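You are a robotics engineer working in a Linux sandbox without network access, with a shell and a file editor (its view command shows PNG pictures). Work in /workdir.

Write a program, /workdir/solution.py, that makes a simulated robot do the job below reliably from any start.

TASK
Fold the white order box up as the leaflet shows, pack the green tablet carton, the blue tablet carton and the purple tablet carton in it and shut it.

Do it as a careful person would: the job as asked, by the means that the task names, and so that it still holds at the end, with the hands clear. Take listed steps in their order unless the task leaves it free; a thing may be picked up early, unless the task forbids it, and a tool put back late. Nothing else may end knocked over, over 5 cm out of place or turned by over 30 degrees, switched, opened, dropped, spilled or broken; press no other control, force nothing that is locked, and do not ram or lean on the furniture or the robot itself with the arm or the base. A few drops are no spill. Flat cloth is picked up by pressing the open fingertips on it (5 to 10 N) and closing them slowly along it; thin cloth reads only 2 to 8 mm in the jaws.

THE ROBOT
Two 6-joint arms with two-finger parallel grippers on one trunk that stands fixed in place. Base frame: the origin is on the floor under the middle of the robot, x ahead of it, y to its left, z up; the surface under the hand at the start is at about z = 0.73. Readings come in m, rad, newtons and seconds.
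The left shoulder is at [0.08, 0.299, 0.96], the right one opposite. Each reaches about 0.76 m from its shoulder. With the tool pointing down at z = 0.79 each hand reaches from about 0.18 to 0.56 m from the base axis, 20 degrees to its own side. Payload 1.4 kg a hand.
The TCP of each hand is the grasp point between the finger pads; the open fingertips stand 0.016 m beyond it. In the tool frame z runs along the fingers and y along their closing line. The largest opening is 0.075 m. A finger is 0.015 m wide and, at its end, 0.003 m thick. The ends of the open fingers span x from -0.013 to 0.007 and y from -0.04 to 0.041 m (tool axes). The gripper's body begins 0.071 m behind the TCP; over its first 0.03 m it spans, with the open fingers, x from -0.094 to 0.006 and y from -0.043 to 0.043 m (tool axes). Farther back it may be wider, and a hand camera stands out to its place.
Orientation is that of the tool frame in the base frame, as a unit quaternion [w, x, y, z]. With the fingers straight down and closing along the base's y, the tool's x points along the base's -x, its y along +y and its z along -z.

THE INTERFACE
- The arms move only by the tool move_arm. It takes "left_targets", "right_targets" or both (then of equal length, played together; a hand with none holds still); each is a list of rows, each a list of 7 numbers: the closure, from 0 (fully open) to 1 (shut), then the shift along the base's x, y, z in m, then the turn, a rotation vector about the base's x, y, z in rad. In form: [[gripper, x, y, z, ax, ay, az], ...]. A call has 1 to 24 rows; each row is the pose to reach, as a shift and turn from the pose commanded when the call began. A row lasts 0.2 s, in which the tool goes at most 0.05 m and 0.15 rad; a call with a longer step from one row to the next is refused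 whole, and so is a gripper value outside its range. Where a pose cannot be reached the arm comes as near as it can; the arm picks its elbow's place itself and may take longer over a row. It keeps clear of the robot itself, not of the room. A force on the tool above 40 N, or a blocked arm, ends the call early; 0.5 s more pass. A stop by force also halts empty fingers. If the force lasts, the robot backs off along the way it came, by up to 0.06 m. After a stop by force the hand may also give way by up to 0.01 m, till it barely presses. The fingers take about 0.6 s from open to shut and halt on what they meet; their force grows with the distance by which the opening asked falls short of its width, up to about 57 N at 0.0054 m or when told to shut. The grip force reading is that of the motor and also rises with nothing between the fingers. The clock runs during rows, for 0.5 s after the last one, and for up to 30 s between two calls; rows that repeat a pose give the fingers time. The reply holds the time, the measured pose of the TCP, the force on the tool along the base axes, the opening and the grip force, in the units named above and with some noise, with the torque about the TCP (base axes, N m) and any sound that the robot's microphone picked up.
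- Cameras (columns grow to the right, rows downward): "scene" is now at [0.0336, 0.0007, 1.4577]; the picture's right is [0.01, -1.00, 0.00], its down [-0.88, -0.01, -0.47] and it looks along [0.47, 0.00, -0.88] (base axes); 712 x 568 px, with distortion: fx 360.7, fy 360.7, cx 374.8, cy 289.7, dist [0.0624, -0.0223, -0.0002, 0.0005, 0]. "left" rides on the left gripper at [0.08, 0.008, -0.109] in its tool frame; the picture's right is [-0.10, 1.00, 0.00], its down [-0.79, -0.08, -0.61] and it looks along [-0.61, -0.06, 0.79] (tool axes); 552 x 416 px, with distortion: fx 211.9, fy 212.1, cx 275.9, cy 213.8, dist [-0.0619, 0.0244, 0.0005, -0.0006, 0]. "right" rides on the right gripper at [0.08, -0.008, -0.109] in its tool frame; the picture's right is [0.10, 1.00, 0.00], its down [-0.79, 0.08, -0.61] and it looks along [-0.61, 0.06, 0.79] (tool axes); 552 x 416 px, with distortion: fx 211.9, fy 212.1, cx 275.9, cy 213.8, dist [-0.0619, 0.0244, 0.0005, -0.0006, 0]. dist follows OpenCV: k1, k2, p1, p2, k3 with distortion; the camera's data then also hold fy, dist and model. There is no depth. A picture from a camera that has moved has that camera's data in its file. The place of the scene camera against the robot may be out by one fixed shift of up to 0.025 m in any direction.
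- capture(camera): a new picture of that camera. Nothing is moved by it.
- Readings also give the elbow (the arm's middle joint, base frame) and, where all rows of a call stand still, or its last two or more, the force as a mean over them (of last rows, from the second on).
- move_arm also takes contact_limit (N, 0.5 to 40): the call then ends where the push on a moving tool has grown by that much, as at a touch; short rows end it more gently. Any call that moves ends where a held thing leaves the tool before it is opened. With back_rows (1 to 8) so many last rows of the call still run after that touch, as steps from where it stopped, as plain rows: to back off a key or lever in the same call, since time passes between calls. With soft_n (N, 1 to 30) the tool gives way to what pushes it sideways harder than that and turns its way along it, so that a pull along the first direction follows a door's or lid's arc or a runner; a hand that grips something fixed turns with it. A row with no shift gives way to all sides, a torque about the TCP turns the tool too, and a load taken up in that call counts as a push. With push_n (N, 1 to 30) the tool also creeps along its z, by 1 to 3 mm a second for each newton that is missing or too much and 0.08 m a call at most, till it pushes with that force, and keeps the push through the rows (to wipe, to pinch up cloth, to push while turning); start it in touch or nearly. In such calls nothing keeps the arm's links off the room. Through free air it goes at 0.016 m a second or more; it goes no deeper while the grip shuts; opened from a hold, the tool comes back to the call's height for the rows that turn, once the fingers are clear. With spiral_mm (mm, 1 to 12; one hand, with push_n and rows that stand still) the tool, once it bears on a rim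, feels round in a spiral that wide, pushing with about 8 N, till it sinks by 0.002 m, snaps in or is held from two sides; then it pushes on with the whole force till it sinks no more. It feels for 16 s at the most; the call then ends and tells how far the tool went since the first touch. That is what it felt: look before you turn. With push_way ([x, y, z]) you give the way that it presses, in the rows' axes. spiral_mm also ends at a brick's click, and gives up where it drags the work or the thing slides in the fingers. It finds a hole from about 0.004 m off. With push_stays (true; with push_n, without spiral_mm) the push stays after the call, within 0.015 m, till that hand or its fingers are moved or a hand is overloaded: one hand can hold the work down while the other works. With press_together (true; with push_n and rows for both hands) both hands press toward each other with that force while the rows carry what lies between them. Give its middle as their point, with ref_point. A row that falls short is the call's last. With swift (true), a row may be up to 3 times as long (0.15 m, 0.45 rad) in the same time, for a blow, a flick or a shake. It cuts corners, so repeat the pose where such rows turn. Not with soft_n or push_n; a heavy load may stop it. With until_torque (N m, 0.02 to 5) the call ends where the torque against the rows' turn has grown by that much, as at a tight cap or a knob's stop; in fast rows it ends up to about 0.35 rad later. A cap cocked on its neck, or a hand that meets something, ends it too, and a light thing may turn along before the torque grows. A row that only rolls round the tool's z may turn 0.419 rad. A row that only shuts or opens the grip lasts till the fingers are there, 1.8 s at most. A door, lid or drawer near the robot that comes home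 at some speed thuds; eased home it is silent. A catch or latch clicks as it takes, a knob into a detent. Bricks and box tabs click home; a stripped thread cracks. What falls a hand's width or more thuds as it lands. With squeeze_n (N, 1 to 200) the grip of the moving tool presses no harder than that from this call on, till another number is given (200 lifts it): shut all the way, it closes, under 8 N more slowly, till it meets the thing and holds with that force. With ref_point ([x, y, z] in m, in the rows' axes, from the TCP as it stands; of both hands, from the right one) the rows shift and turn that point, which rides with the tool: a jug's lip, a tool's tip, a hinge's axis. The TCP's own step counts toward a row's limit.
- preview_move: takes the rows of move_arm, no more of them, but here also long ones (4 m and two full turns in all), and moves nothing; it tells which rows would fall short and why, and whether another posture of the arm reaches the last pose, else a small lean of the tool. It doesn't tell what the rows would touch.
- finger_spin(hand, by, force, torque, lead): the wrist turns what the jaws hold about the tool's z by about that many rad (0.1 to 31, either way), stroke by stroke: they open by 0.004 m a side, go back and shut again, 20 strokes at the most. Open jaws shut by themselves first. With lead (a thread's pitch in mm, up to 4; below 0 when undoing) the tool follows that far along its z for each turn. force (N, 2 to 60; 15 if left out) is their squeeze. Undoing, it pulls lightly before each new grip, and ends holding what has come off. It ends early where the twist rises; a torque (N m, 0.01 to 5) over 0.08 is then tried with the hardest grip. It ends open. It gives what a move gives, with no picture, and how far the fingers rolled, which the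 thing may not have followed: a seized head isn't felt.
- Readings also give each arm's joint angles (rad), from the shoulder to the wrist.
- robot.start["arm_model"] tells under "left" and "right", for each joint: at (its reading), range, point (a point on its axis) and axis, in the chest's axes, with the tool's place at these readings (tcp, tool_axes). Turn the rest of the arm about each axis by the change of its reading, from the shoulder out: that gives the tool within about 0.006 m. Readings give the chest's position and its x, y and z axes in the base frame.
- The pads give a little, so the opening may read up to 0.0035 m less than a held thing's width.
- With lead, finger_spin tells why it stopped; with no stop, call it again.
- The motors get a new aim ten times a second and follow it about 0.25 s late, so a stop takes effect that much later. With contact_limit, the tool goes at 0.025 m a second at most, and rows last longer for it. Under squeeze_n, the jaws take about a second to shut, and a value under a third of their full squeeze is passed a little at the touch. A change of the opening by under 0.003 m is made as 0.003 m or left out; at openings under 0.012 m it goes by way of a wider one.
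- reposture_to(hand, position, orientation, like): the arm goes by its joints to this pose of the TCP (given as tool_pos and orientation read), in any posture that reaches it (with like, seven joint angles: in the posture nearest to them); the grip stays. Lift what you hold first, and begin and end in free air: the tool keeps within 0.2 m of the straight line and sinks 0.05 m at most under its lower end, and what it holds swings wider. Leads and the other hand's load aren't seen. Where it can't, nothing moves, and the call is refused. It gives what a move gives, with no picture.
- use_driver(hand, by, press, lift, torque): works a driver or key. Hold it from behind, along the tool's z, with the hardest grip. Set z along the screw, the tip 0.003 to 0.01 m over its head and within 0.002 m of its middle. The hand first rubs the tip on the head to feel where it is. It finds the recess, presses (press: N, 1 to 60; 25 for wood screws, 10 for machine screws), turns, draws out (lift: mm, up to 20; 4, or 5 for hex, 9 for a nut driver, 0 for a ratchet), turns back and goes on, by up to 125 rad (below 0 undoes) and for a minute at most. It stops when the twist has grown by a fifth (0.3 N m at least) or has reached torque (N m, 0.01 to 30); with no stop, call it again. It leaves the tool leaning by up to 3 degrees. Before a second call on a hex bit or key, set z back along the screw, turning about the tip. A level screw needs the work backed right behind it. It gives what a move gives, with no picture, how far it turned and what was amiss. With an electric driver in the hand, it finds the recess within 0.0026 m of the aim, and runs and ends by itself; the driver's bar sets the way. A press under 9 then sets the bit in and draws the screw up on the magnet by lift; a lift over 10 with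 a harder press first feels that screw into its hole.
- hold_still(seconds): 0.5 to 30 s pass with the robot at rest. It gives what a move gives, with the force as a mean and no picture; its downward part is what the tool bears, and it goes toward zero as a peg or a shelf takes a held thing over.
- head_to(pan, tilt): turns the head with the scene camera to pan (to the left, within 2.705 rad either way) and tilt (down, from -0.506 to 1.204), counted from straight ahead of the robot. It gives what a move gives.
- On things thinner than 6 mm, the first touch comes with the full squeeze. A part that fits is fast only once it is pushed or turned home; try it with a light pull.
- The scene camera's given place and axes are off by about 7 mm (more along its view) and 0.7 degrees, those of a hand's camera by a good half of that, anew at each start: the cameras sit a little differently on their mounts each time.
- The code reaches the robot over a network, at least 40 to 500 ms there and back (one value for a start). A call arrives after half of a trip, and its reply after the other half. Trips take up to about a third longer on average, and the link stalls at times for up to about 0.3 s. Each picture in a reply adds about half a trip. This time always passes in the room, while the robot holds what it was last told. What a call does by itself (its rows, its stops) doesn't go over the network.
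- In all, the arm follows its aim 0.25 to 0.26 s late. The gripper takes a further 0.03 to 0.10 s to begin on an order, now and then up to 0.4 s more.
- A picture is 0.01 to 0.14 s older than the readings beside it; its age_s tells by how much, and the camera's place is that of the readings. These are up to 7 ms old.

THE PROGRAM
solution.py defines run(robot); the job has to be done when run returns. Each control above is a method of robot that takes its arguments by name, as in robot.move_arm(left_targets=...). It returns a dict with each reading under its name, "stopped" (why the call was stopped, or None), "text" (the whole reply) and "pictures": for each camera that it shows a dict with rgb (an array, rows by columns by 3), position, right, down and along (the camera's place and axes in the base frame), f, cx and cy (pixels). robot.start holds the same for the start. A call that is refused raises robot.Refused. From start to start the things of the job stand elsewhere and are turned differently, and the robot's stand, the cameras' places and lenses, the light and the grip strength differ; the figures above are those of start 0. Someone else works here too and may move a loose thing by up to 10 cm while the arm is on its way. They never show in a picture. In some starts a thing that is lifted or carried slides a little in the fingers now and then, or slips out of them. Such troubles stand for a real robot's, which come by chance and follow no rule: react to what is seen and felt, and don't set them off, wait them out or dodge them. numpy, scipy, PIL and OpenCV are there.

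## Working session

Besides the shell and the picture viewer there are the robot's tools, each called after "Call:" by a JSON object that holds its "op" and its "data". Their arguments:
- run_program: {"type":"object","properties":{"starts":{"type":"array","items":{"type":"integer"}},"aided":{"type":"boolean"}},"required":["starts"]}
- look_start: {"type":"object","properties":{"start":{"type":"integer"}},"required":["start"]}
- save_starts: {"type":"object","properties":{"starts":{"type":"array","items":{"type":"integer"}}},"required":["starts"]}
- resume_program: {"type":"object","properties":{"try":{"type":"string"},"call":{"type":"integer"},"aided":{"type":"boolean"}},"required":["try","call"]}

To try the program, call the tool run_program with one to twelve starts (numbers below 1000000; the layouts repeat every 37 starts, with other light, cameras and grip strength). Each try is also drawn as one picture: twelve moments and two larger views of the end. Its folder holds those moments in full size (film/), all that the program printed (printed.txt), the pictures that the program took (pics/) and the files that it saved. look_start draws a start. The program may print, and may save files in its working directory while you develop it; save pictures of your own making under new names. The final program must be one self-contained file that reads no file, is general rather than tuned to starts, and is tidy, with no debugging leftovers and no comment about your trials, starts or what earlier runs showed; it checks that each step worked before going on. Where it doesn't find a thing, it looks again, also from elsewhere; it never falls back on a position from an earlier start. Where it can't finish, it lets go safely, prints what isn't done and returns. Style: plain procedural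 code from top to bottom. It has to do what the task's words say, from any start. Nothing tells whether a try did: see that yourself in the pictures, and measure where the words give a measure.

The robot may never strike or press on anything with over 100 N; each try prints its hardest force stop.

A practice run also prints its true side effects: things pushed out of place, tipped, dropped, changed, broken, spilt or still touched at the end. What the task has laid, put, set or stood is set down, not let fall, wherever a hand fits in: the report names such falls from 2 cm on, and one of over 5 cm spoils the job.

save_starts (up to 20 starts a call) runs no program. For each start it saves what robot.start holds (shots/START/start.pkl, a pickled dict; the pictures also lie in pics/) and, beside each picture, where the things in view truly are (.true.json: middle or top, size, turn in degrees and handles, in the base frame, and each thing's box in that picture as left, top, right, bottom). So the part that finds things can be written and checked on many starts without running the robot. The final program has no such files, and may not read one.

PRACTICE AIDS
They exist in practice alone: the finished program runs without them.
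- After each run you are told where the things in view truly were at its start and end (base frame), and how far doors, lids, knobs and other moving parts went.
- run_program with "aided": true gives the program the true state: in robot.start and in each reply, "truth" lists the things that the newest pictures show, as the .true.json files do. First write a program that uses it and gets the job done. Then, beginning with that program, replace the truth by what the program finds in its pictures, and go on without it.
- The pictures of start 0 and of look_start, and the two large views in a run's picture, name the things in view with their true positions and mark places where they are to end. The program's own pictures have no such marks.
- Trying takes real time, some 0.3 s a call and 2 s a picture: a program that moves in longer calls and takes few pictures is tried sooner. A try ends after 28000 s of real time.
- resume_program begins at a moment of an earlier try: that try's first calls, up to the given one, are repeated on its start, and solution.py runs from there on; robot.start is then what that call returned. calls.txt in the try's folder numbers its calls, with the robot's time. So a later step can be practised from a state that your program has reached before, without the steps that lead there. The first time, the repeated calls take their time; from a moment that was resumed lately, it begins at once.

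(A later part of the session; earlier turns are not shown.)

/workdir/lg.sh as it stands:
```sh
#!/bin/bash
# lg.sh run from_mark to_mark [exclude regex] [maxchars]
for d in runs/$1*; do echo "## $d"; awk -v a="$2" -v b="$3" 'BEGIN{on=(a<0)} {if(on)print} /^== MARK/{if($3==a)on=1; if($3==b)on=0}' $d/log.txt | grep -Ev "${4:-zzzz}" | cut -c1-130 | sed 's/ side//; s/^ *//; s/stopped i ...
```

```bash
cd /workdir && sed -i 's#for d in runs/$1\*; do#for d in $(ls -d runs/$1 2>/dev/null || ls -d runs/$1*); do#' lg.sh && ./lg.sh 066_start14 1 4 'zzzz' 7000; ./lg.sh 066_start20 5 6 'zzzz' 5000; ./lg.sh 066_start8 -1 6
```

```text
## runs/066_start14
plan Rs=0 41 [0.39 -0.11 -68.93] legs 1|leg right None None [0.39 -0.11 -68.93]|L 82 r q94 [2 1 0]|L 87 r q90 [3 0 1]|way (right, right, -1) 0.2|L 90 r q93 [2 -2 1]|stroke 0 -28 2 Rs=54 lead 24 -12|L 100 r q92 [0 -4 1] Rs31/29|stroke 31 -34 1 Rs=98 lead 57 -15|closed Rs=134 20 20|L 112 r q85 [0 -4 1] Rs70/69|stroke 70 -48 1 Rs=126 lead 90 0|closed Rs=143 25 26|held Rs=146 24 1|L 125 r q81 [-1 -2 1] Rs85/86 Rfe0/-11 Rbe0/-11|way (right, left, 1) 0.19|L 128 r q87 [2 0 1] Rfe0/-11 Rbe0/-11|stroke 0 -27 1 Ls=30 lead 23 -16|L 139 r q90 [4 3 1] Ls32/30 Rfe0/-11 Rbe0/-11|stroke 32 -33 0 Ls=102 lead 57 -17|closed Ls=135 20 20|L 151 r q88 [5 2 1] Ls69/69 Rfe0/-11 Rbe0/-11|stroke 69 -48 0 Ls=130 lead 90 -1|closed Ls=144 25 26|held Ls=146 24 1|L 165 r q80 [5 1 1] Ls88/87 Rfe0/-11 Lfe0/-11 Rbe0/-11 Lbe0/-11|== MARK 2 call 165 t 315 [0.41 -0.08 -73.15] Rs86 Ls87 Rfe-11 Lfe-11 Rbe-11 Lbe-11|plan Rbe=-11 46 [0.39 -0.14 226.85] legs 1|leg right right -1 [0.39 -0.14 -133.15]|L 168 r q84 [4 1 1] Rfe0/-11 Lfe0/-11 Rbe0/-11 Lbe0/-11|grip 2.3|L 175 r q80 [1 3 -0] Rfe0/-11 Lfe0/-11 Rbe0/-11 Lbe0/-11|way (right, -1, -1) 0.27|L 179 r q59 [4 3 -0] Rfe0/-11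 Lfe0/-11 Rbe0/-11 Lbe0/-11|swept Lfe=68 Ls=63|L 191 r q22 [55 11 35] Ls68/83 Rfe0/-11 Lfe3/50 Rbe0/-11 Lbe0/-10|L 195 s q77 [5 4 -0] Rfe0/-11 Lfe1/50 Rbe0/-11 Lbe0/-10|way (right, 1, -1) 0.36|L 198 r q68 [5 4 -0] Rfe0/-11 Lfe1/50 Rbe0/-11 Lbe0/-10|swept Lbe=172 Ls=57|L 210 r q71 [3 3 0] Rfe0/-11 Lfe0/49 Rbe0/-11 Lbe91/90|way (right, -1, -1) 0.3|L 214 r q83 [5 2 0] Rfe0/-11 Lfe49/49 Rbe0/-11|swept Lfe=160 Ls=62|L 226 r q83 [4 1 -0] Rfe0/-11 Lfe83/83 Rbe0/-11|plan Rbe=-11 20 [0.36 -0.17 -1.45] legs 1|leg right left 1 [0.36 -0.17 -1.45]|L 230 r q78 [6 3 -0] Rfe0/-11 Rbe0/-11|grip 2.3|L 238 r q75 [8 3 1] Rfe0/-11 Rbe0/-11|way (right, 1, 1) 0.29|L 241 r q75 [8 3 1] Rfe0/-11 Rbe0/-11|swept Rbe=172 Rs=57|L 253 r q80 [6 3 0] Rfe0/-9 Rbe90/89|way (right, -1, 1) 0.23|L 257 r q72 [7 5 0] Rfe0/-9|swept Rfe=-4 Rs=42|L 269 r q82 [7 5 -1] Rfe-5/-4|way (right, -1, 1) 0.26|L 272 r q83 [6 5 -0] Rfe-5/-4|swept Rfe=-4 Rs=45|L 284 r q84 [4 5 -0] Rfe-5/-5|way (right, -1, 1) 0.23|L 287 r q84 [5 5 0] Rfe-5/-5|swept Rfe=-4 Rs=45|L 299 r q83 [4 5 0] Rfe-5/-5|way (right, -1, 1) 0.21|L 302 r q86 [5 5 0] Rfe-5/-5|swept Rfe=-4 Rs=44|L 314 r q91 [4 6 -0] Rfe-5/-4|way (right, -1, 1) 0.2|L 317 r q87 [5 6 0] Rfe-5/-4|swept Rfe=-4 Rs=44|L 329 r q90 [4 5 0] Rfe-5/-4|way (right, -1, 1) 0.2|L 332 r q91 [5 5 0] Rfe-5/-4|swept Rfe=-4 Rs=44|L 344 r q91 [4 5 0] Rfe-5/-4|way (right, -1, 1) 0.21|L 347 r q91 [4 6 0] Rfe-5/-4|swept Rfe=-4 Rs=43|L 359 r q90 [3 5 0] Rfe-5/-4|way (right, -1, 1) 0.21|L 362 r q89 [4 5 0] Rfe-4/-4|swept Rfe=-4 Rs=43|L 374 r q89 [4 5 -0] Rfe-5/-4|way (right, -1, 1) 0.21|L 377 r q91 [4 6 0] Rfe-5/-4|swept Rfe=-4 Rs=43|L 389 r q92 [4 6 -0] Rfe-5/-4|way (right, -1, 1) 0.21|L 392 r q93 [5 5 -0] Rfe-4/-4|swept Rfe=-4 Rs=43|L 404 r q90 [5 5 0] Rfe-5/-4|way (right, -1, 1) 0.21|L 407 r q91 [5 6 1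] Rfe-5/-4|swept Rfe=-4 Rs=43|L 419 r q90 [5 6 -0] Rfe-5/-4|way (right, -1, 1) 0.21|L 422 r q90 [6 5 -0] Rfe-4/-4|swept Rfe=-4 Rs=42|L 434 r q92 [5 5 1] Rfe-5/-4|plan Rfe=-4 17 [0.42 -0.14 366.58] legs 1|leg right left -1 [0.42 -0.14 6.58]|L 437 r q85 [6 7 1]|grip 2.3|L 444 r q85 [5 9 1]|way (right, -1, 1) 0.25|L 447 r q90 [5 8 1] Rfe-5/-5|swept Rfe=-4 Rs=42|L 459 r q89 [6 8 0] Rfe-5/-4|way (right, -1, 1) 0.24|L 462 r q90 [6 7 0] Rfe-4/-4|swept Rfe=-4 Rs=43|L 474 r q89 [5 7 -0] Rfe-5/-4|way (right, -1, 1) 0.22|L 477 r q87 [6 7 -0] Rfe-5/-4|swept Rfe=-4 Rs=42|L 489 r q90 [6 6 -0] Rfe-5/-4|way (right, -1, 1) 0.2|L 492 r q91 [6 6 -0] Rfe-5/-4|swept Rfe=-4 Rs=42|L 504 r q89 [5 6 0] Rfe-5/-4|plan Rfe=-4 16 [0.41 -0.13 14.12] legs 1|leg right left -1 [0.41 -0.13 14.12]|L 507 r q89 [5 7 0]|grip 2.3|L 514 r q83 [5 8 0]|way (right, -1, 1) 0.25|L 517 r q88 [5 7 0] Rfe-5/-4|swept Rfe=-4 Rs=42|L 529 r q91 [6 6 -0] Rfe-5/-4|way (right, -1, 1) 0.23|L 532 r q91 [6 6 -0] Rfe-4/-4|swept Rfe=-4 Rs=42|L 544 r q91 [6 6 -0] Rfe-4/-4|way (right, -1, 1) 0.21|L 547 r q91 [6 6 -0] Rfe-5/-4|swept Rfe=-4 Rs=41|L 559 r q90 [5 7 0] Rfe-5/-4|way (right, -1, 1) 0.2|L 562 r q91 [6 7 0] Rfe-4/-4|swept Rfe=-3 Rs=56|L 574 r q74 [8 6 -0] Rfe0/1|way (right, -1, 1) 0.3|L 577 r q85 [7 6 -0] Rfe1/1|swept Rfe=172 Rs=34|L 589 r q87 [6 5 -1] Rfe91/91|== MARK 3 call 589 t 1044 [0.38 -0.14 12.48] Rs39 Ls87 Rfe91 Lfe81 Rbe88 Lbe89|way (right, right, 1) 0.28|L 592 r q86 [5 6 -0]|grip 2.3|L 599 r q70 [5 5 0] Rs83/56|way (right, wall top, -1) 0.28|L 602 r q82 [4 3 0] Rs83/56|stroke 0 -28 0 wt=39 lead 23 -13|L 612 r q84 [4 1 1] Rs83/56 Rfe91/80 wt13/14|stroke 13 -28 0 wt=56 lead 36 -12|L 622 r q82 [4 1 0] Rs83/56 Rfe91/80 wt22/21|stroke 22 -29 0 wt=92 lead 50 -18|closed wt=94 32 32|L 634 r q82 [4 2 0] Rs83/56 Rfe91/80 wt52/49|==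 MARK 4 call 634 t 1115 [0.38 -0.11 12.4 ] Rs56 Ls87 Rfe80 Lfe81 Rbe87 Lbe88 wt49 iw3|
## runs/066_start20
plan Rw=0 42 [0.41 0.13 -7.81] legs 1|leg left left 1 [0.41 0.13 -7.81]|L 390 l q72 [2 3 -1]|grip 2.2|L 398 l q65 [0 4 -0]|way (left, lid flap, 1) 0.26|L 401 l q80 [0 4 -0]|stroke 0 -35 2 fl=6 lead 40 -16|L 411 l q80 [2 5 -0] fl3/6|stroke 3 -35 2 fl=112 lead 40 -17|L 421 l q81 [2 6 -0] fl59/55|stroke 59 -41 1 fl=111 lead 90 1|closed fl=102 44 43|L 433 l q80 [3 5 -0] fl64/60|way (left, right lid wing, 1) 0.22|L 436 l q71 [3 5 -0]|stroke 0 -38 1 Rw=7 lead 44 -18|L 446 l q72 [5 5 -0] Rw5/7|!! 450 pinch_flap 3 (left hand): FORCE|L 454 l q72 [7 4 -0] Rw9/7|!! 455 pinch_flap 3 (left hand): FORCE|L 459 l q72 [6 5 -1] Rw7/8|stroke 7 -37 2 Rw=31 lead 43 -16|L 470 l q70 [7 6 0] Rw34/31|!! 475 pinch_flap 17 (left hand): the arm was blocked (hand on something outside)|L 479 l q70 [4 6 -0] Rw52/51|stroke 52 -45 2 Rw=113 lead 90 -1|!! 486 pinch_flap 5 (left hand): the arm was blocked (hand on something outside)|L 490 l q68 [5 7 -0] Rw84/80|way (left, right lid wing, -1) 0.28|L 494 l q61 [4 6 -0] Rw84/80|stroke 84 -56 1 Rw=112 lead 90 0|closed Rw=150 27 27|flattened Rw=172|L 508 l q57 [1 5 -1] Rw95/93|plan Lw=1 22 [0.43 0.27 162.28] legs 1|leg left right -1 [0.43 0.27 -197.72]|L 511 l q74 [1 4 -1]|grip 2.4|L 519 l q65 [4 4 -1]|way (left, left lid wing, -1) 0.26|L 523 l q71 [3 2 -0]|!! 528 pinch_flap 17 (left hand): the arm was blocked (hand on something outside)|L 532 l q73 [0 3 -0] Lw1/0|stroke 1 -34 1 Lw=20 lead 38 -16|L 542 l q68 [0 2 -0] Lw18/19|!! 547 pinch_flap 17 (left hand): the arm was blocked (hand on something outside)|L 551 l q69 [2 2 -0] Lw15/10|!! 556 pinch_flap 17 (left hand): the arm was blocked (hand on something outside)|L 560 l q68 [2 2 -0] Lw11/9|!! 566 pinch_flap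 6 (left hand): the arm was blocked (hand on something outside)|L 570 l q67 [3 0 -0] Lw38/37|!! 575 pinch_flap 17 (left hand): the arm was blocked (hand on something outside)|L 579 l q37 [9 -9 7] Lw105/56|L 583 s q24 [-23 -265 7] Lw105/56|L 586 l q00 [-23 -265 7] Lw105/56|L 589 l q22 [-23 -265 7] Lw105/56|L 592 l q23 [-23 -265 7] Lw105/56|L 596 r q00 [-23 -265 7] Lw105/56|L 599 r q51 [-194 -442 -66] Lw105/56|plan Lw=56 35 [0.27 -0.1 -135.2 ] legs 2|leg right front wall -1 [0.27 -0.14 -225.2 ]|L 602 r q19 [-194 -442 -66] Lw105/56|L 606 s q25 [-23 -265 -66] Lw105/56|L 609 l q00 [-23 -265 -66] Lw105/56|L 612 l q33 [-23 -265 -66] Lw105/56|L 615 l q53 [-60 -130 -179] Lw97/56|plan Lw=56 21 [0.42 0.29 -188.17] legs 1|leg left left 1 [0.42 0.29 -548.17]|L 618 l q36 [-60 -130 -179] Lw97/56|L 621 s q51 [-55 -135 179] Lw96/56|plan Lw=56 21 [0.43 0.29 -189.72] legs 1|leg left left 1 [0.43 0.29 -549.72]|L 624 l q32 [-55 -135 179] Lw96/56|L 627 s q51 [-55 -135 179] Lw96/56|plan Lw=56 21 [0.43 0.29 -189.91] legs 1|leg left left 1 [0.43 0.29 -549.91]|L 630 l q31 [-55 -135 179] Lw96/56|L 633 s q51 [-55 -135 179] Lw96/56|plan Lw=56 21 [0.43 0.07 -204.99] legs 1|leg left right -1 [0.43 0.07 -564.99]|L 637 l q33 [-55 -135 179] Lw96/56|L 641 s q51 [-55 -135 179] Lw96/56|plan Lw=56 21 [0.43 0.29 -189.78] legs 1|leg left left 1 [0.43 0.29 -549.78]|L 644 l q33 [-55 -135 179] Lw96/56|L 647 s q52 [-55 -135 179] Lw96/56|plan Lw=56 21 [0.43 0.29 -189.82] legs 1|leg left left 1 [0.43 0.29 -549.82]|L 650 l q34 [-55 -135 179] Lw96/56|L 653 s q52 [-55 -135 179] Lw96/56|plan Lw=56 21 [0.43 0.07 -204.89] legs 1|leg left right -1 [0.43 0.07 -564.89]|L 657 l q29 [-55 -135 179] Lw96/56|L 661 s q52 [-56 -135 179] Lw95/56|plan Lw=56 21 [0.43 0.07 -204.8 ] legs 1|leg left right -1 [0.43 0.07 -564.8 ]|L 665 l q27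 [-56 -135 179] Lw95/56|L 669 s q52 [-56 -135 179] Lw95/56|plan Lw=56 21 [0.43 0.07 -204.82] legs 1|leg left right -1 [0.43 0.07 -564.82]|L 673 l q28 [-56 -135 179] Lw95/56|L 677 s q53 [-56 -135 179] Lw95/56|plan Lw=56 21 [0.43 0.07 -204.89] legs 1|leg left right -1 [0.43 0.07 -564.89]|L 681 l q30 [-56 -135 179] Lw95/56|L 685 s q52 [-56 -134 179] Lw95/56|plan Lw=56 21 [0.43 0.07 -204.82] legs 1|leg left right -1 [0.43 0.07 -564.82]|L 689 l q32 [-56 -134 179] Lw95/56|L 693 s q53 [-57 -134 179] Lw94/56|plan Lw=56 21 [0.43 0.07 -204.94] legs 1|leg left right -1 [0.43 0.07 -564.94]|L 697 l q32 [-57 -134 179] Lw94/56|L 701 s q53 [-56 -135 179] Lw94/56|plan Lw=56 21 [0.43 0.07 -204.75] legs 1|leg left right -1 [0.43 0.07 -564.75]|L 705 l q33 [-56 -135 179] Lw94/56|L 709 s q53 [-57 -135 179] Lw94/56|plan Lw=56 21 [0.43 0.07 -204.81] legs 1|leg left right -1 [0.43 0.07 -564.81]|L 713 l q31 [-57 -135 179] Lw94/56|L 717 s q53 [-57 -134 179] Lw94/56|plan Lw=56 21 [0.43 0.07 -204.75] legs 1|leg left right -1 [0.43 0.07 -564.75]|L 721 l q32 [-57 -134 179] Lw94/56|L 725 s q53 [-57 -134 179] Rs85/92 Lw93/56|plan Lw=56 21 [0.43 0.07 -204.84] legs 1|leg left right -1 [0.43 0.07 -564.84]|L 729 l q29 [-57 -134 179] Rs85/92 Lw93/56|L 733 s q54 [-57 -134 179] Rs84/92 Lbe92/85 Lw93/56|plan Lw=56 21 [0.43 0.07 -204.88] legs 1|leg left right -1 [0.43 0.07 -564.88]|L 737 l q33 [-57 -134 179] Rs84/92 Lbe92/85 Lw93/56|L 741 s q54 [-57 -134 179] Rs84/92 Lbe92/85 Lw93/56|plan Lw=56 21 [0.43 0.07 -204.74]
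## runs/066_start8
L 6 s q67 [9 3 -2]|L 10 l q92 [4 -6 -1]|L 15 r q84 [6 -7 -1]|L 18 s q67 [6 -7 -1]|== MARK 0 call 18 t 44 [0.27 -0.11 -151.26]|park green 0.07 [left, right] {left: 0.05, right: 0.37}|to right [0.25 -0.52 90 ]|carton green q67 [20 -4 -2 0]|grip 38.9|carry at 174|carton green q81 [12 10 -1 0]|park blue 0.19 [right] {left: 0.05, right: 0.36}|to right [0.31 -0.6 120 ]|carton blue q76 [11 -9 -3 0]|park blue 0.24 [] {left: 0.05, right: 0.36}|Error take_from_memory:1692 < park:1797 < <lambda>:1864 < keep_trying:1169 < for_each_carton:1864 < <lambda>:1979 Stuck("the purpl|END 138.7|
```

```bash
cd /workdir && cat c2.py
```

```text
# ---------------------------------------------------------------- the box's shape

def mirrored(outline):
    return [(-x, y) for x, y in outline[::-1]]


def symmetric(half):
    return half + mirrored(half)


CARD = 0.003
SIDE = [(86.5, -53.3), (127.2, -53.3), (127.2, 53.3), (86.5, 53.3)]
FRONT_EAR = [(88.7, -53.3), (88.7, -105.5), (115, -105.5), (125, -86), (125, -53.3)]
BACK_EAR = [(125.2, 53.3), (125.2, 79), (115, 99.3), (88.9, 99.3), (88.9, 53.3)]
WING = [(82, 101), (88, 102.7), (94, 106.3), (101, 113.7), (108.5, 125), (115, 139), (115, 179.3), (82, 192.3)]
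SLOT = [(29.4, -52), (29.4, -48), (65, -48), (65, -52)]
SLOTS = [SLOT, mirrored(SLOT)]
# Each panel on the flat blank (mm; x to the box's right, y toward the lid):
# what it hangs on, a point of its crease, the way from the crease into it, and its outline.
PANELS = {
    'floor': (None, (0, 0), (0, 1), symmetric([(86.5, -56.5), (86.5, 56.5)])),
    'right side': ('floor', (86.5, 0), (1, 0), SIDE),
    'left side': ('floor', (-86.5, 0), (-1, 0), mirrored(SIDE)),
    'right front ear': ('right side', (107, -53.3), (0, -1), FRONT_EAR),
    'left front ear': ('left side', (-107, -53.3), (0, -1), mirrored(FRONT_EAR)),
    'right back ear': ('right side', (107, 53.3), (0, 1), BACK_EAR),
    'left back ear': ('left side', (-107, 53.3), (0, 1), mirrored(BACK_EAR)),
    'front wall': ('floor', (0, -56.5), (0, -1), symmetric([(86.5, -97.6), (86.5, -56.5)])),
    'wall top': ('front wall', (0, -97.6), (0, -1), symmetric([(83.3, -104.4), (83.3, -97.6)])),
    'inner wall': ('wall top', (0, -104.4), (0, -1), symmetric(
        [(29.5, -142.2), (31, -145.3), (63.5, -145.3), (65, -142.2), (80.5, -142.2), (83.2, -104.4)])),
    'back wall': ('floor', (0, 56.5), (0, 1), symmetric([(86.5, 56.5), (86.5, 96.5), (82, 97.6)])),
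    'lid': ('back wall', (0, 97.6), (0, 1), symmetric([(82, 97.6), (82, 199), (76.5, 200.6)])),
    'right lid wing': ('lid', (82, 159), (1, 0), WING),
    'left lid wing': ('lid', (-82, 159), (-1, 0), mirrored(WING)),
    'lid flap': ('lid', (0, 200.6), (0, 1), symmetric([(76.5, 200.6), (65.5, 233.3)])),
}
NAMES = list(PANELS)

# One Kalman filter holds the box (x, y, turn and the 14 fold angles), the error of the scene camera
# and, for each arm, the lasting and the momentary errors of its joints.
BOX, SCENE = slice(0, 17), slice(17, 23)
ARM = {'left': slice(23, 35), 'right': slice(35, 47)}
FOLD = {name: 2 + i for i, name in enumerate(NAMES) if i}


def angle(name):
    return S.mean[FOLD[name]]


def expect(index, value, spread):
    """Replace what the filter holds at index by a new guess."""
    index = np.arange(len(S.mean))[index].reshape(-1)
    S.mean[index] = value
    S.cov[index, :] = S.cov[:, index] = 0
    S.cov[index, index] = np.square(spread)


def loosen(shift, degrees):
    """The box may have slid by about so much."""
    S.cov[:3, :3] += np.diag([shift, shift, degrees]) ** 2


def apart(first, second):
    """How far two places (x, y, turn) differ, a turn counting as its way at 0.1 m."""
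    return np.hypot(np.linalg.norm(first[:2] - second[:2]), 0.1 * np.radians(wrap(first[2] - second[2])))


def on_box(box, x, y, z):
    """The point that lies x, y mm from the middle of the box's floor and z mm over the table."""
    return np.array([box[0], box[1], TABLE]) + about(UP, box[2]) @ np.array([x, y, z]) / 1000


def panel_frames(box):
    """For each panel, the turn and the shift that take the flat blank to where it is."""
    R, t = [about(UP, box[2])], [np.array([box[0], box[1], TABLE + CARD / 2])]
    for fold, (parent, crease, (x, y), _) in zip(box[3:], list(PANELS.values())[1:]):
        j, crease = NAMES.index(parent), np.array([*crease, 0]) / 1000
        K = np.array([[0, 0, -x], [0, 0, -y], [x, y, 0]])
        F = np.eye(3) + sind(fold) * K + (1 - cosd(fold)) * K @ K
        R.append(R[j] @ F)
        t.append(t[j] + R[j] @ (crease - F @ crease))
    return np.array(R), np.array(t)


def panel_corners(box):
    return [np.c_[np.array(panel[3]) / 1000, np.zeros(len(panel[3]))] @ R.T + t
            for panel, R, t in zip(PANELS.values(), *panel_frames(box))]


def cut_edge_points():
    """Points along all cut edges of the blank: panel number, x, y and the outward direction."""
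    points = []
    for k, panel in enumerate(PANELS.values()):
        others = [np.float32(PANELS[name][3]) for name in NAMES if name != NAMES[k]]
        for outline in [panel[3]] + (SLOTS if k == 0 else []):
            for a, b in zip(np.array(outline, float), np.roll(outline, -1, 0)):
                length = np.linalg.norm(b - a)
                out = (b - a)[::-1] * [1, -1] / length
                count = int(length / 4 + 0.5)
                for p in a + np.outer((np.arange(count) + 0.5) / count, b - a):
                    if all(cv2.pointPolygonTest(o, tuple(p + 0.7 * out), False) <= 0 for o in others):
                        points.append((k, *p / 1000, *out))
    return np.array(points)


EDGE = cut_edge_points()
OWNER = EDGE[:, 0].astype(int)


def inside(outline, p):
    a = np.array(outline) / 1000
    b = np.roll(a, -1, 0)
    x, y = p[:, :1], p[:, 1:2]
    crossing = a[:, 0] + (y - a[:, 1]) * (b[:, 0] - a[:, 0]) / (b[:, 1] - a[:, 1] + 1e-12)
    return (((a[:, 1] > y) != (b[:, 1] > y)) & (x < crossing)).sum(1) % 2 == 1


def ray_hits(eye, points, R, t):
    """For each panel, where the rays from the eye to the points meet it: 1 at the point, inf if missed."""
    hits = np.full((len(R), len(points)), np.inf)
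    for k, panel in enumerate(PANELS.values()):
        start, way = (eye - t[k]) @ R[k], (points - eye) @ R[k]
        share = (np.sign(start[2]) * CARD / 2 - start[2]) / (way[:, 2] + 1e-12)
        p = start + share[:, None] * way
        met = (share > 0) & inside(panel[3], p)
        if k == 0:
            met &= ~inside(SLOTS[0], p) & ~inside(SLOTS[1], p)
        hits[k, met] = share[met]
    return hits


# ---------------------------------------------------------------- pictures

def project(view, points):
    d = (points - view.at) @ view.R
    x, y = np.moveaxis(d[..., :2] / np.maximum(d[..., 2:], 1e-3), -1, 0)
    k1, k2, p1, p2, k3 = view.dist
    r = np.minimum(x * x + y * y, 3)
    s = 1 + r * (k1 + r * (k2 + r * k3))
    uv = np.stack([x * s + 2 * p1 * x * y + p2 * (r + 2 * x * x), y * s + p1 * (r + 2 * y * y) + 2 * p2 * x * y], -1)
    return uv * view.focal + view.middle


def sample(image, uv):
    flat = np.clip(uv.reshape(-1, uv.shape[-2], 2), -9999, 9999).astype(np.float32)
    return cv2.remap(image, flat[..., 0], flat[..., 1], cv2.INTER_LINEAR).reshape(uv.shape[:-1] + image.shape[2:])


def nudged(view, nudge):
    R = turn(nudge[3:])
    return changed(view, at=view.pivot + nudge[:3] + R @ (view.at - view.pivot), R=R @ view.R, pivot=view.pivot + nudge[:3])


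def develop(picture):
    """A picture as brightness, warmth of colour and a mask of what the dark robot doesn't hide."""
    u, _, v = np.linalg.svd(np.array([picture['right'], picture['down'], picture['along']], float).T)
    rgb = cv2.GaussianBlur(picture['rgb'].astype(np.float32), (0, 0), 0.7) + 6
    light = np.log(rgb.mean(2))
    dark = cv2.morphologyEx(np.uint8(light < np.percentile(light, 90) - 0.95), cv2.MORPH_OPEN, np.ones((5, 5)))
    at = np.array(picture['position'], float)
    return SimpleNamespace(at=at, pivot=at, R=u @ v, dist=picture['dist'], focal=np.array([picture['f'], picture['fy']]),
                           middle=np.array([picture['cx'], picture['cy']]), rgb=rgb, light=light,
                           warm=np.log(rgb[..., 0] / rgb[..., 2]), seen=1 - np.float32(cv2.dilate(dark, np.ones((7, 7)))))


# The outline of a fingertip as its hand's camera sees it: a point (mm; y from the pad outward)
# and a direction out of the finger, in tool axes.
FINGERTIP = np.array([(x, 0.3, z, 0, -1, 0) for x, z in ((4, 16), (1, 16), (-2, 16), (-4.5, 16), (-7.5, 14), (-10, 11.5))]
                     + [(7, y, z, 0, 1, 0.3) for y, z in ((2.8, 13), (3.4, 10), (4.1, 6), (4.8, 2), (5.6, -3), (6.6, -8))]
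                     + [(6.6, 1.7, 15.4, 0.8, 0, 0.6)] * 3) / 1000
MOUNT_SHIFTS = np.stack(np.meshgrid(*[np.arange(-9, 9.1, 0.6) / 1000] * 3), -1).reshape(-1, 3)


def mount_shift(hand, view, p, R):
    """Where the camera truly sits on the hand (read at p, R), from where its pictures show the open fingertips."""
    if opening(hand) > OPEN - 0.5 and S.mount_looks[hand] < 8:
        tips = np.vstack([(FINGERTIP + [0, OPEN / 2000, 0, 0, 0, 0]) * [1, s, 1, 1, s, 1] for s in (1, -1)])
        outside, within = (sample(view.light, project(view, (tips[:, :3] + s * tips[:, 3:] - MOUNT_SHIFTS[:, None]) @ R.T + p))
                           for s in (0.9, -0.9))
        S.mount_score[hand] += np.clip(outside - within, -1, 1).sum(1)
        S.mount_looks[hand] += 1
    score = S.mount_score[hand] / max(S.mount_looks[hand], 1) - dot(MOUNT_SHIFTS, MOUNT_SHIFTS) / 0.015 ** 2
    weight = np.exp((score - score.max()) * 2)
    return weight @ MOUNT_SHIFTS / weight.sum()


def picture(camera):
    """A new picture, placed as well as is known, and how the filter's state moves that camera."""
    wait()
    view = develop(S.robot.capture(camera=camera)['pictures'][camera])
    link = np.zeros((23, len(S.mean)))
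    link[:17, BOX] = np.eye(17)
    if camera == 'scene':
        link[17:, SCENE] = np.eye(6)
        return changed(nudged(view, S.mean[SCENE]), link=link, camera=camera)
    p, R = read_pose(camera)
    mount_at, mount_R = S.mount.setdefault(camera, ((view.at - p) @ R, R.T @ view.R))
    R = view.R @ mount_R.T
    p = view.at - R @ mount_at
    mount_at = mount_at + mount_shift(camera, view, p, R)
    expect(slice(ARM[camera].start + 6, ARM[camera].stop), 0, np.radians([0.15, 0.15, 0.2, 0.35, 0.35, 0.3]))
    p, R, J = pose_for(camera, joints_for(camera, p, R) + joint_error(camera))
    link[17:, ARM[camera]] = np.hstack([J, J])
    return changed(view, at=p + R @ mount_at, pivot=p, R=R @ mount_R, link=link, camera=camera)


def visible(view, points):
    d = (points - view.at) @ view.R
    return (np.hypot(d[..., 0], d[..., 1]) < 1.7 * d[..., 2]) & (sample(view.seen, project(view, points)) > 0.99)


def ground_grid(centre, reach, step):
    x, y = np.meshgrid(*[c + np.arange(-round(reach / step), round(reach / step) + 1) * step for c in centre[:2]], indexing='ij')
    return np.stack([x, y, np.full_like(x, TABLE)], -1)


def add_whiteness(view, box):
    """Rate each pixel from 0 (as warm as the table, or dark) to 1 (as neutral as the card)."""
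    ground = ground_grid(box, 0.26, 0.008).reshape(-1, 3)
    ground = ground[visible(view, ground) & (np.hypot(*(ground[:, :2] - box[:2]).T) < 0.26)]
    if len(ground) < 50:
        view.white = 0 * view.light
        return
    warm, light = (sample(image, project(view, ground)) for image in (view.warm, view.light))
    bright = light > np.percentile(light, 90) - 0.5
    table = np.percentile(warm[bright], 93)
    for _ in range(3):
        table = np.median(warm[bright & (warm > table - 0.09)])
    card = bright & (warm < table - 0.13) & (warm > table - 0.42)
    card = np.median(warm[card]) if card.sum() > 20 else table - 0.25
    lit = np.clip((view.light - np.percentile(light, 80) + 1.1) / 0.5, 0, 1)
    view.white = np.float32(np.clip((table - view.warm) / (table - card), 0, 1) * lit)
    view.levels = table, card


def edge_places(box, face):
    R, t = panel_frames(box)
    return np.einsum('nij,nj->ni', R[OWNER], np.c_[EDGE[:, 1:3], face * CARD / 2]) + t[OWNER]


def contour(view, box):
    """The cut edges as the view would show them: pixel, direction across and how much each counts."""
    R, t = panel_frames(box)
    face = np.sign(dot(view.at - t, R[:, :, 2]))[OWNER]
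    points = edge_places(box, face)
    normal = R[OWNER, :, 2]
    out = np.einsum('nij,nj->ni', R[OWNER, :, :2], EDGE[:, 3:])
    uv = project(view, points)
    along = project(view, points + 0.001 * np.cross(normal, out)) - uv
    size = np.linalg.norm(along, axis=1)
    across = along[:, ::-1] * [1, -1] / (size[:, None] + 1e-9)
    spread = dot(project(view, points + 0.001 * out) - uv, across)
    across *= np.sign(spread)[:, None]
    beside = points + out * (0.0015 / np.maximum(abs(spread), 0.3))[:, None]
    hits = ray_hits(view.at, np.vstack([points, beside]), R, t)
    hits[np.tile(OWNER, 2), np.arange(2 * len(points))] = np.inf
    before, behind = hits.min(0).reshape(2, -1)
    cut_shows = dot(project(view, points - (face * CARD)[:, None] * normal) - uv, across) > 0.8
    weight = ((before > 0.985) & visible(view, points)) * np.minimum(size * 4, 3) / 3
    return SimpleNamespace(uv=uv, across=across, face=face, weight=weight, plain=np.isinf(behind) | cut_shows)


def edge_strength(view, edges, reach, span):
    """How much the picture looks like each edge at each offset across it."""
    offsets = np.arange(-reach - span, reach + span + 0.01, 0.5)
    lines = edges.uv[:, None] + offsets[:, None] * edges.across[:, None]
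    m = int(2 * span)
    kernel = np.r_[np.ones(m), 0, -np.ones(m)][None] / m
    white, light = (cv2.filter2D(sample(image, lines), -1, kernel)[:, m:-m] for image in (view.white, view.light))
    clear = cv2.erode(np.float32(sample(view.seen, lines) > 0.99), np.ones((1, 2 * m + 1)))[:, m:-m]
    shade = np.where(edges.plain, 0.5, 1)[:, None] * np.minimum(abs(light) * 4, 0.6)
    return offsets[m:-m], np.maximum(white, shade) * clear


def agreement(view, box, reach=1):
    """For each edge point, its weight and how well the picture bears it out."""
    edges = contour(view, box)
    return edges.weight, np.minimum(edge_strength(view, edges, reach, 1.5)[1].max(1), 0.5) * 2


def fit(view, guess, prior, reaches):
    """Pull the box and the camera (17 + 6 numbers) from the guess onto the edges in the picture."""
    start = np.r_[S.mean[BOX], np.zeros(6)]
    state = np.r_[guess, np.zeros(23 - len(guess))]
    probes = np.r_[1e-4, 1e-4, np.full(15, 0.05), np.full(3, 1e-4), np.full(3, 5e-4)]
    for reach in reaches:
        edges = contour(nudged(view, state[17:]), state[BOX])
        offsets, strength = edge_strength(view, edges, reach, max(1.5, reach // 5))
        J = np.stack([dot(project(nudged(view, s[17:]), edge_places(s[BOX], edges.face)) - edges.uv, edges.across)
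                      for s in state + np.diag(probes)], 1) / probes
        change = np.zeros(23)
        for width in np.maximum(reach * np.array([0.7, 0.5, 0.35, 0.25]), 0.8):
            vote = np.maximum(strength - 0.12, 0) ** 2 * np.exp(-0.5 * ((offsets - (J @ change)[:, None]) / width) ** 2)
            total = vote.sum(1)
            weighted = J.T * edges.weight * total / (total + 0.15) / (width ** 2 + 1) / 3
            information = weighted @ J
            pull = np.linalg.solve(np.eye(23) + information @ prior,
                                   weighted @ (vote @ offsets / (total + 1e-9) + J @ (state - start)))
            change = start + prior @ pull - state
        state = state + change
    weight, match = agreement(nudged(view, state[17:]), state[BOX])
    return SimpleNamespace(state=state, pull=pull, information=information, quality=weight @ match / (weight.sum() + 10),
                           score=weight @ (match - 0.4))


def search(view, reach, turns):
    """The pose near the expected one at which the box's outline best covers the white in the picture."""
    step, box = 0.004, S.mean[BOX]
    ground = ground_grid(box, reach + 0.28, step)
    white = np.float32((2 * sample(view.white, project(view, ground)) - 1) * visible(view, ground))
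    best = (-np.inf, box)
    for degrees in turns:
        turned = box + degrees * np.eye(17)[2]
        shape = np.zeros((141, 141), np.uint8)
        for corners in panel_corners(turned):
            shadow = view.at + (corners - view.at) * (view.at[2] - TABLE) / np.maximum(view.at[2] - corners[:, 2:], 0.02)
            cv2.fillPoly(shape, [np.int32(((shadow[:, 1::-1] - box[1::-1]) / step + 70) * 16)], 1, shift=4)
        rim = np.ones((7, 7))
        pattern = 2.0 * shape - cv2.dilate(shape, rim) - 0.7 * cv2.erode(shape, rim)
        scores = cv2.matchTemplate(white, np.float32(pattern), cv2.TM_CCORR)
        shift = np.array(np.unravel_index(scores.argmax(), scores.shape)) - (len(scores) - 1) / 2
        if scores.max() > best[0]:
            best = (scores.max(), turned + np.r_[shift * step, np.zeros(15)])
    return best[1]


def scan(view, box, index, values):
    """The box with one fold set to the value that the picture bears out best."""
    boxes = np.tile(box, (len(values), 1))
    boxes[:, index] = values
    return boxes[np.argmax([weight @ (match - 0.4) for weight, match in (agreement(view, each, 2) for each in boxes)])]


def believe(view, result):
    """Take a fit into the filter; gives the view with its camera put right."""
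    spread = S.cov @ view.link.T
    S.mean = S.mean + spread @ result.pull
    S.cov = S.cov - spread @ np.linalg.solve(np.eye(23) + result.information @ view.link @ spread, result.information) @ spread.T
    S.cov = (S.cov + S.cov.T) / 2
    if view.camera != 'scene':
        p, R = pose(view.camera)
        S.aim[view.camera] = changed(S.aim[view.camera], p=p, R=R)
    return nudged(view, result.state[17:])


def locate(view, reach=0.12, turns=range(-40, 41, 4)):
    """The best fit of the box to a picture: near where it is expected, or else within the reach and the turns."""
    add_whiteness(view, S.mean[BOX])
    prior = view.link @ S.cov @ view.link.T
    result = max((fit(view, guess, prior, (12, 8, 4, 3, 2)) for guess in (S.mean[BOX], search(view, 0.03, range(-12, 13, 3)))),
                 key=lambda r: r.score)
    elsewhere = search(view, reach, turns)
    if apart(elsewhere, result.state) > 0.015:
        wide = np.diag(np.r_[0.1, 0.1, 30, np.zeros(20)]) ** 2
        moved = fit(view, elsewhere, prior + wide, (12, 8, 4, 3, 2))
        if moved.quality > 0.5 and moved.score > 1.15 * result.score + 5:
            loosen(0.1, 30)
            return moved
    return result


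def look(view, unsure=None, **where):
    """Update the box from a picture; `unsure` names folds with the range in which each may lie.

    Gives the view, or None if the box isn't seen within reach of where it was expected.
    """
    loosen(0.0005, 0.2)
    S.cov[3:17, 3:17] += np.diag(S.mean[3:17] > 3) * 0.7 ** 2
    result = locate(view, **where)
    for name, (low, high) in (unsure or {}).items():
        box = scan(nudged(view, result.state[17:]), result.state[BOX], FOLD[name], np.arange(low, high + 1, 3))
        expect(FOLD[name], box[FOLD[name]], 10)
        result = fit(view, np.r_[box, result.state[17:]], view.link @ S.cov @ view.link.T, (6, 4, 3, 2))
    S.quality = result.quality  #dev
    return believe(view, result) if result.quality > 0.5 else None
```

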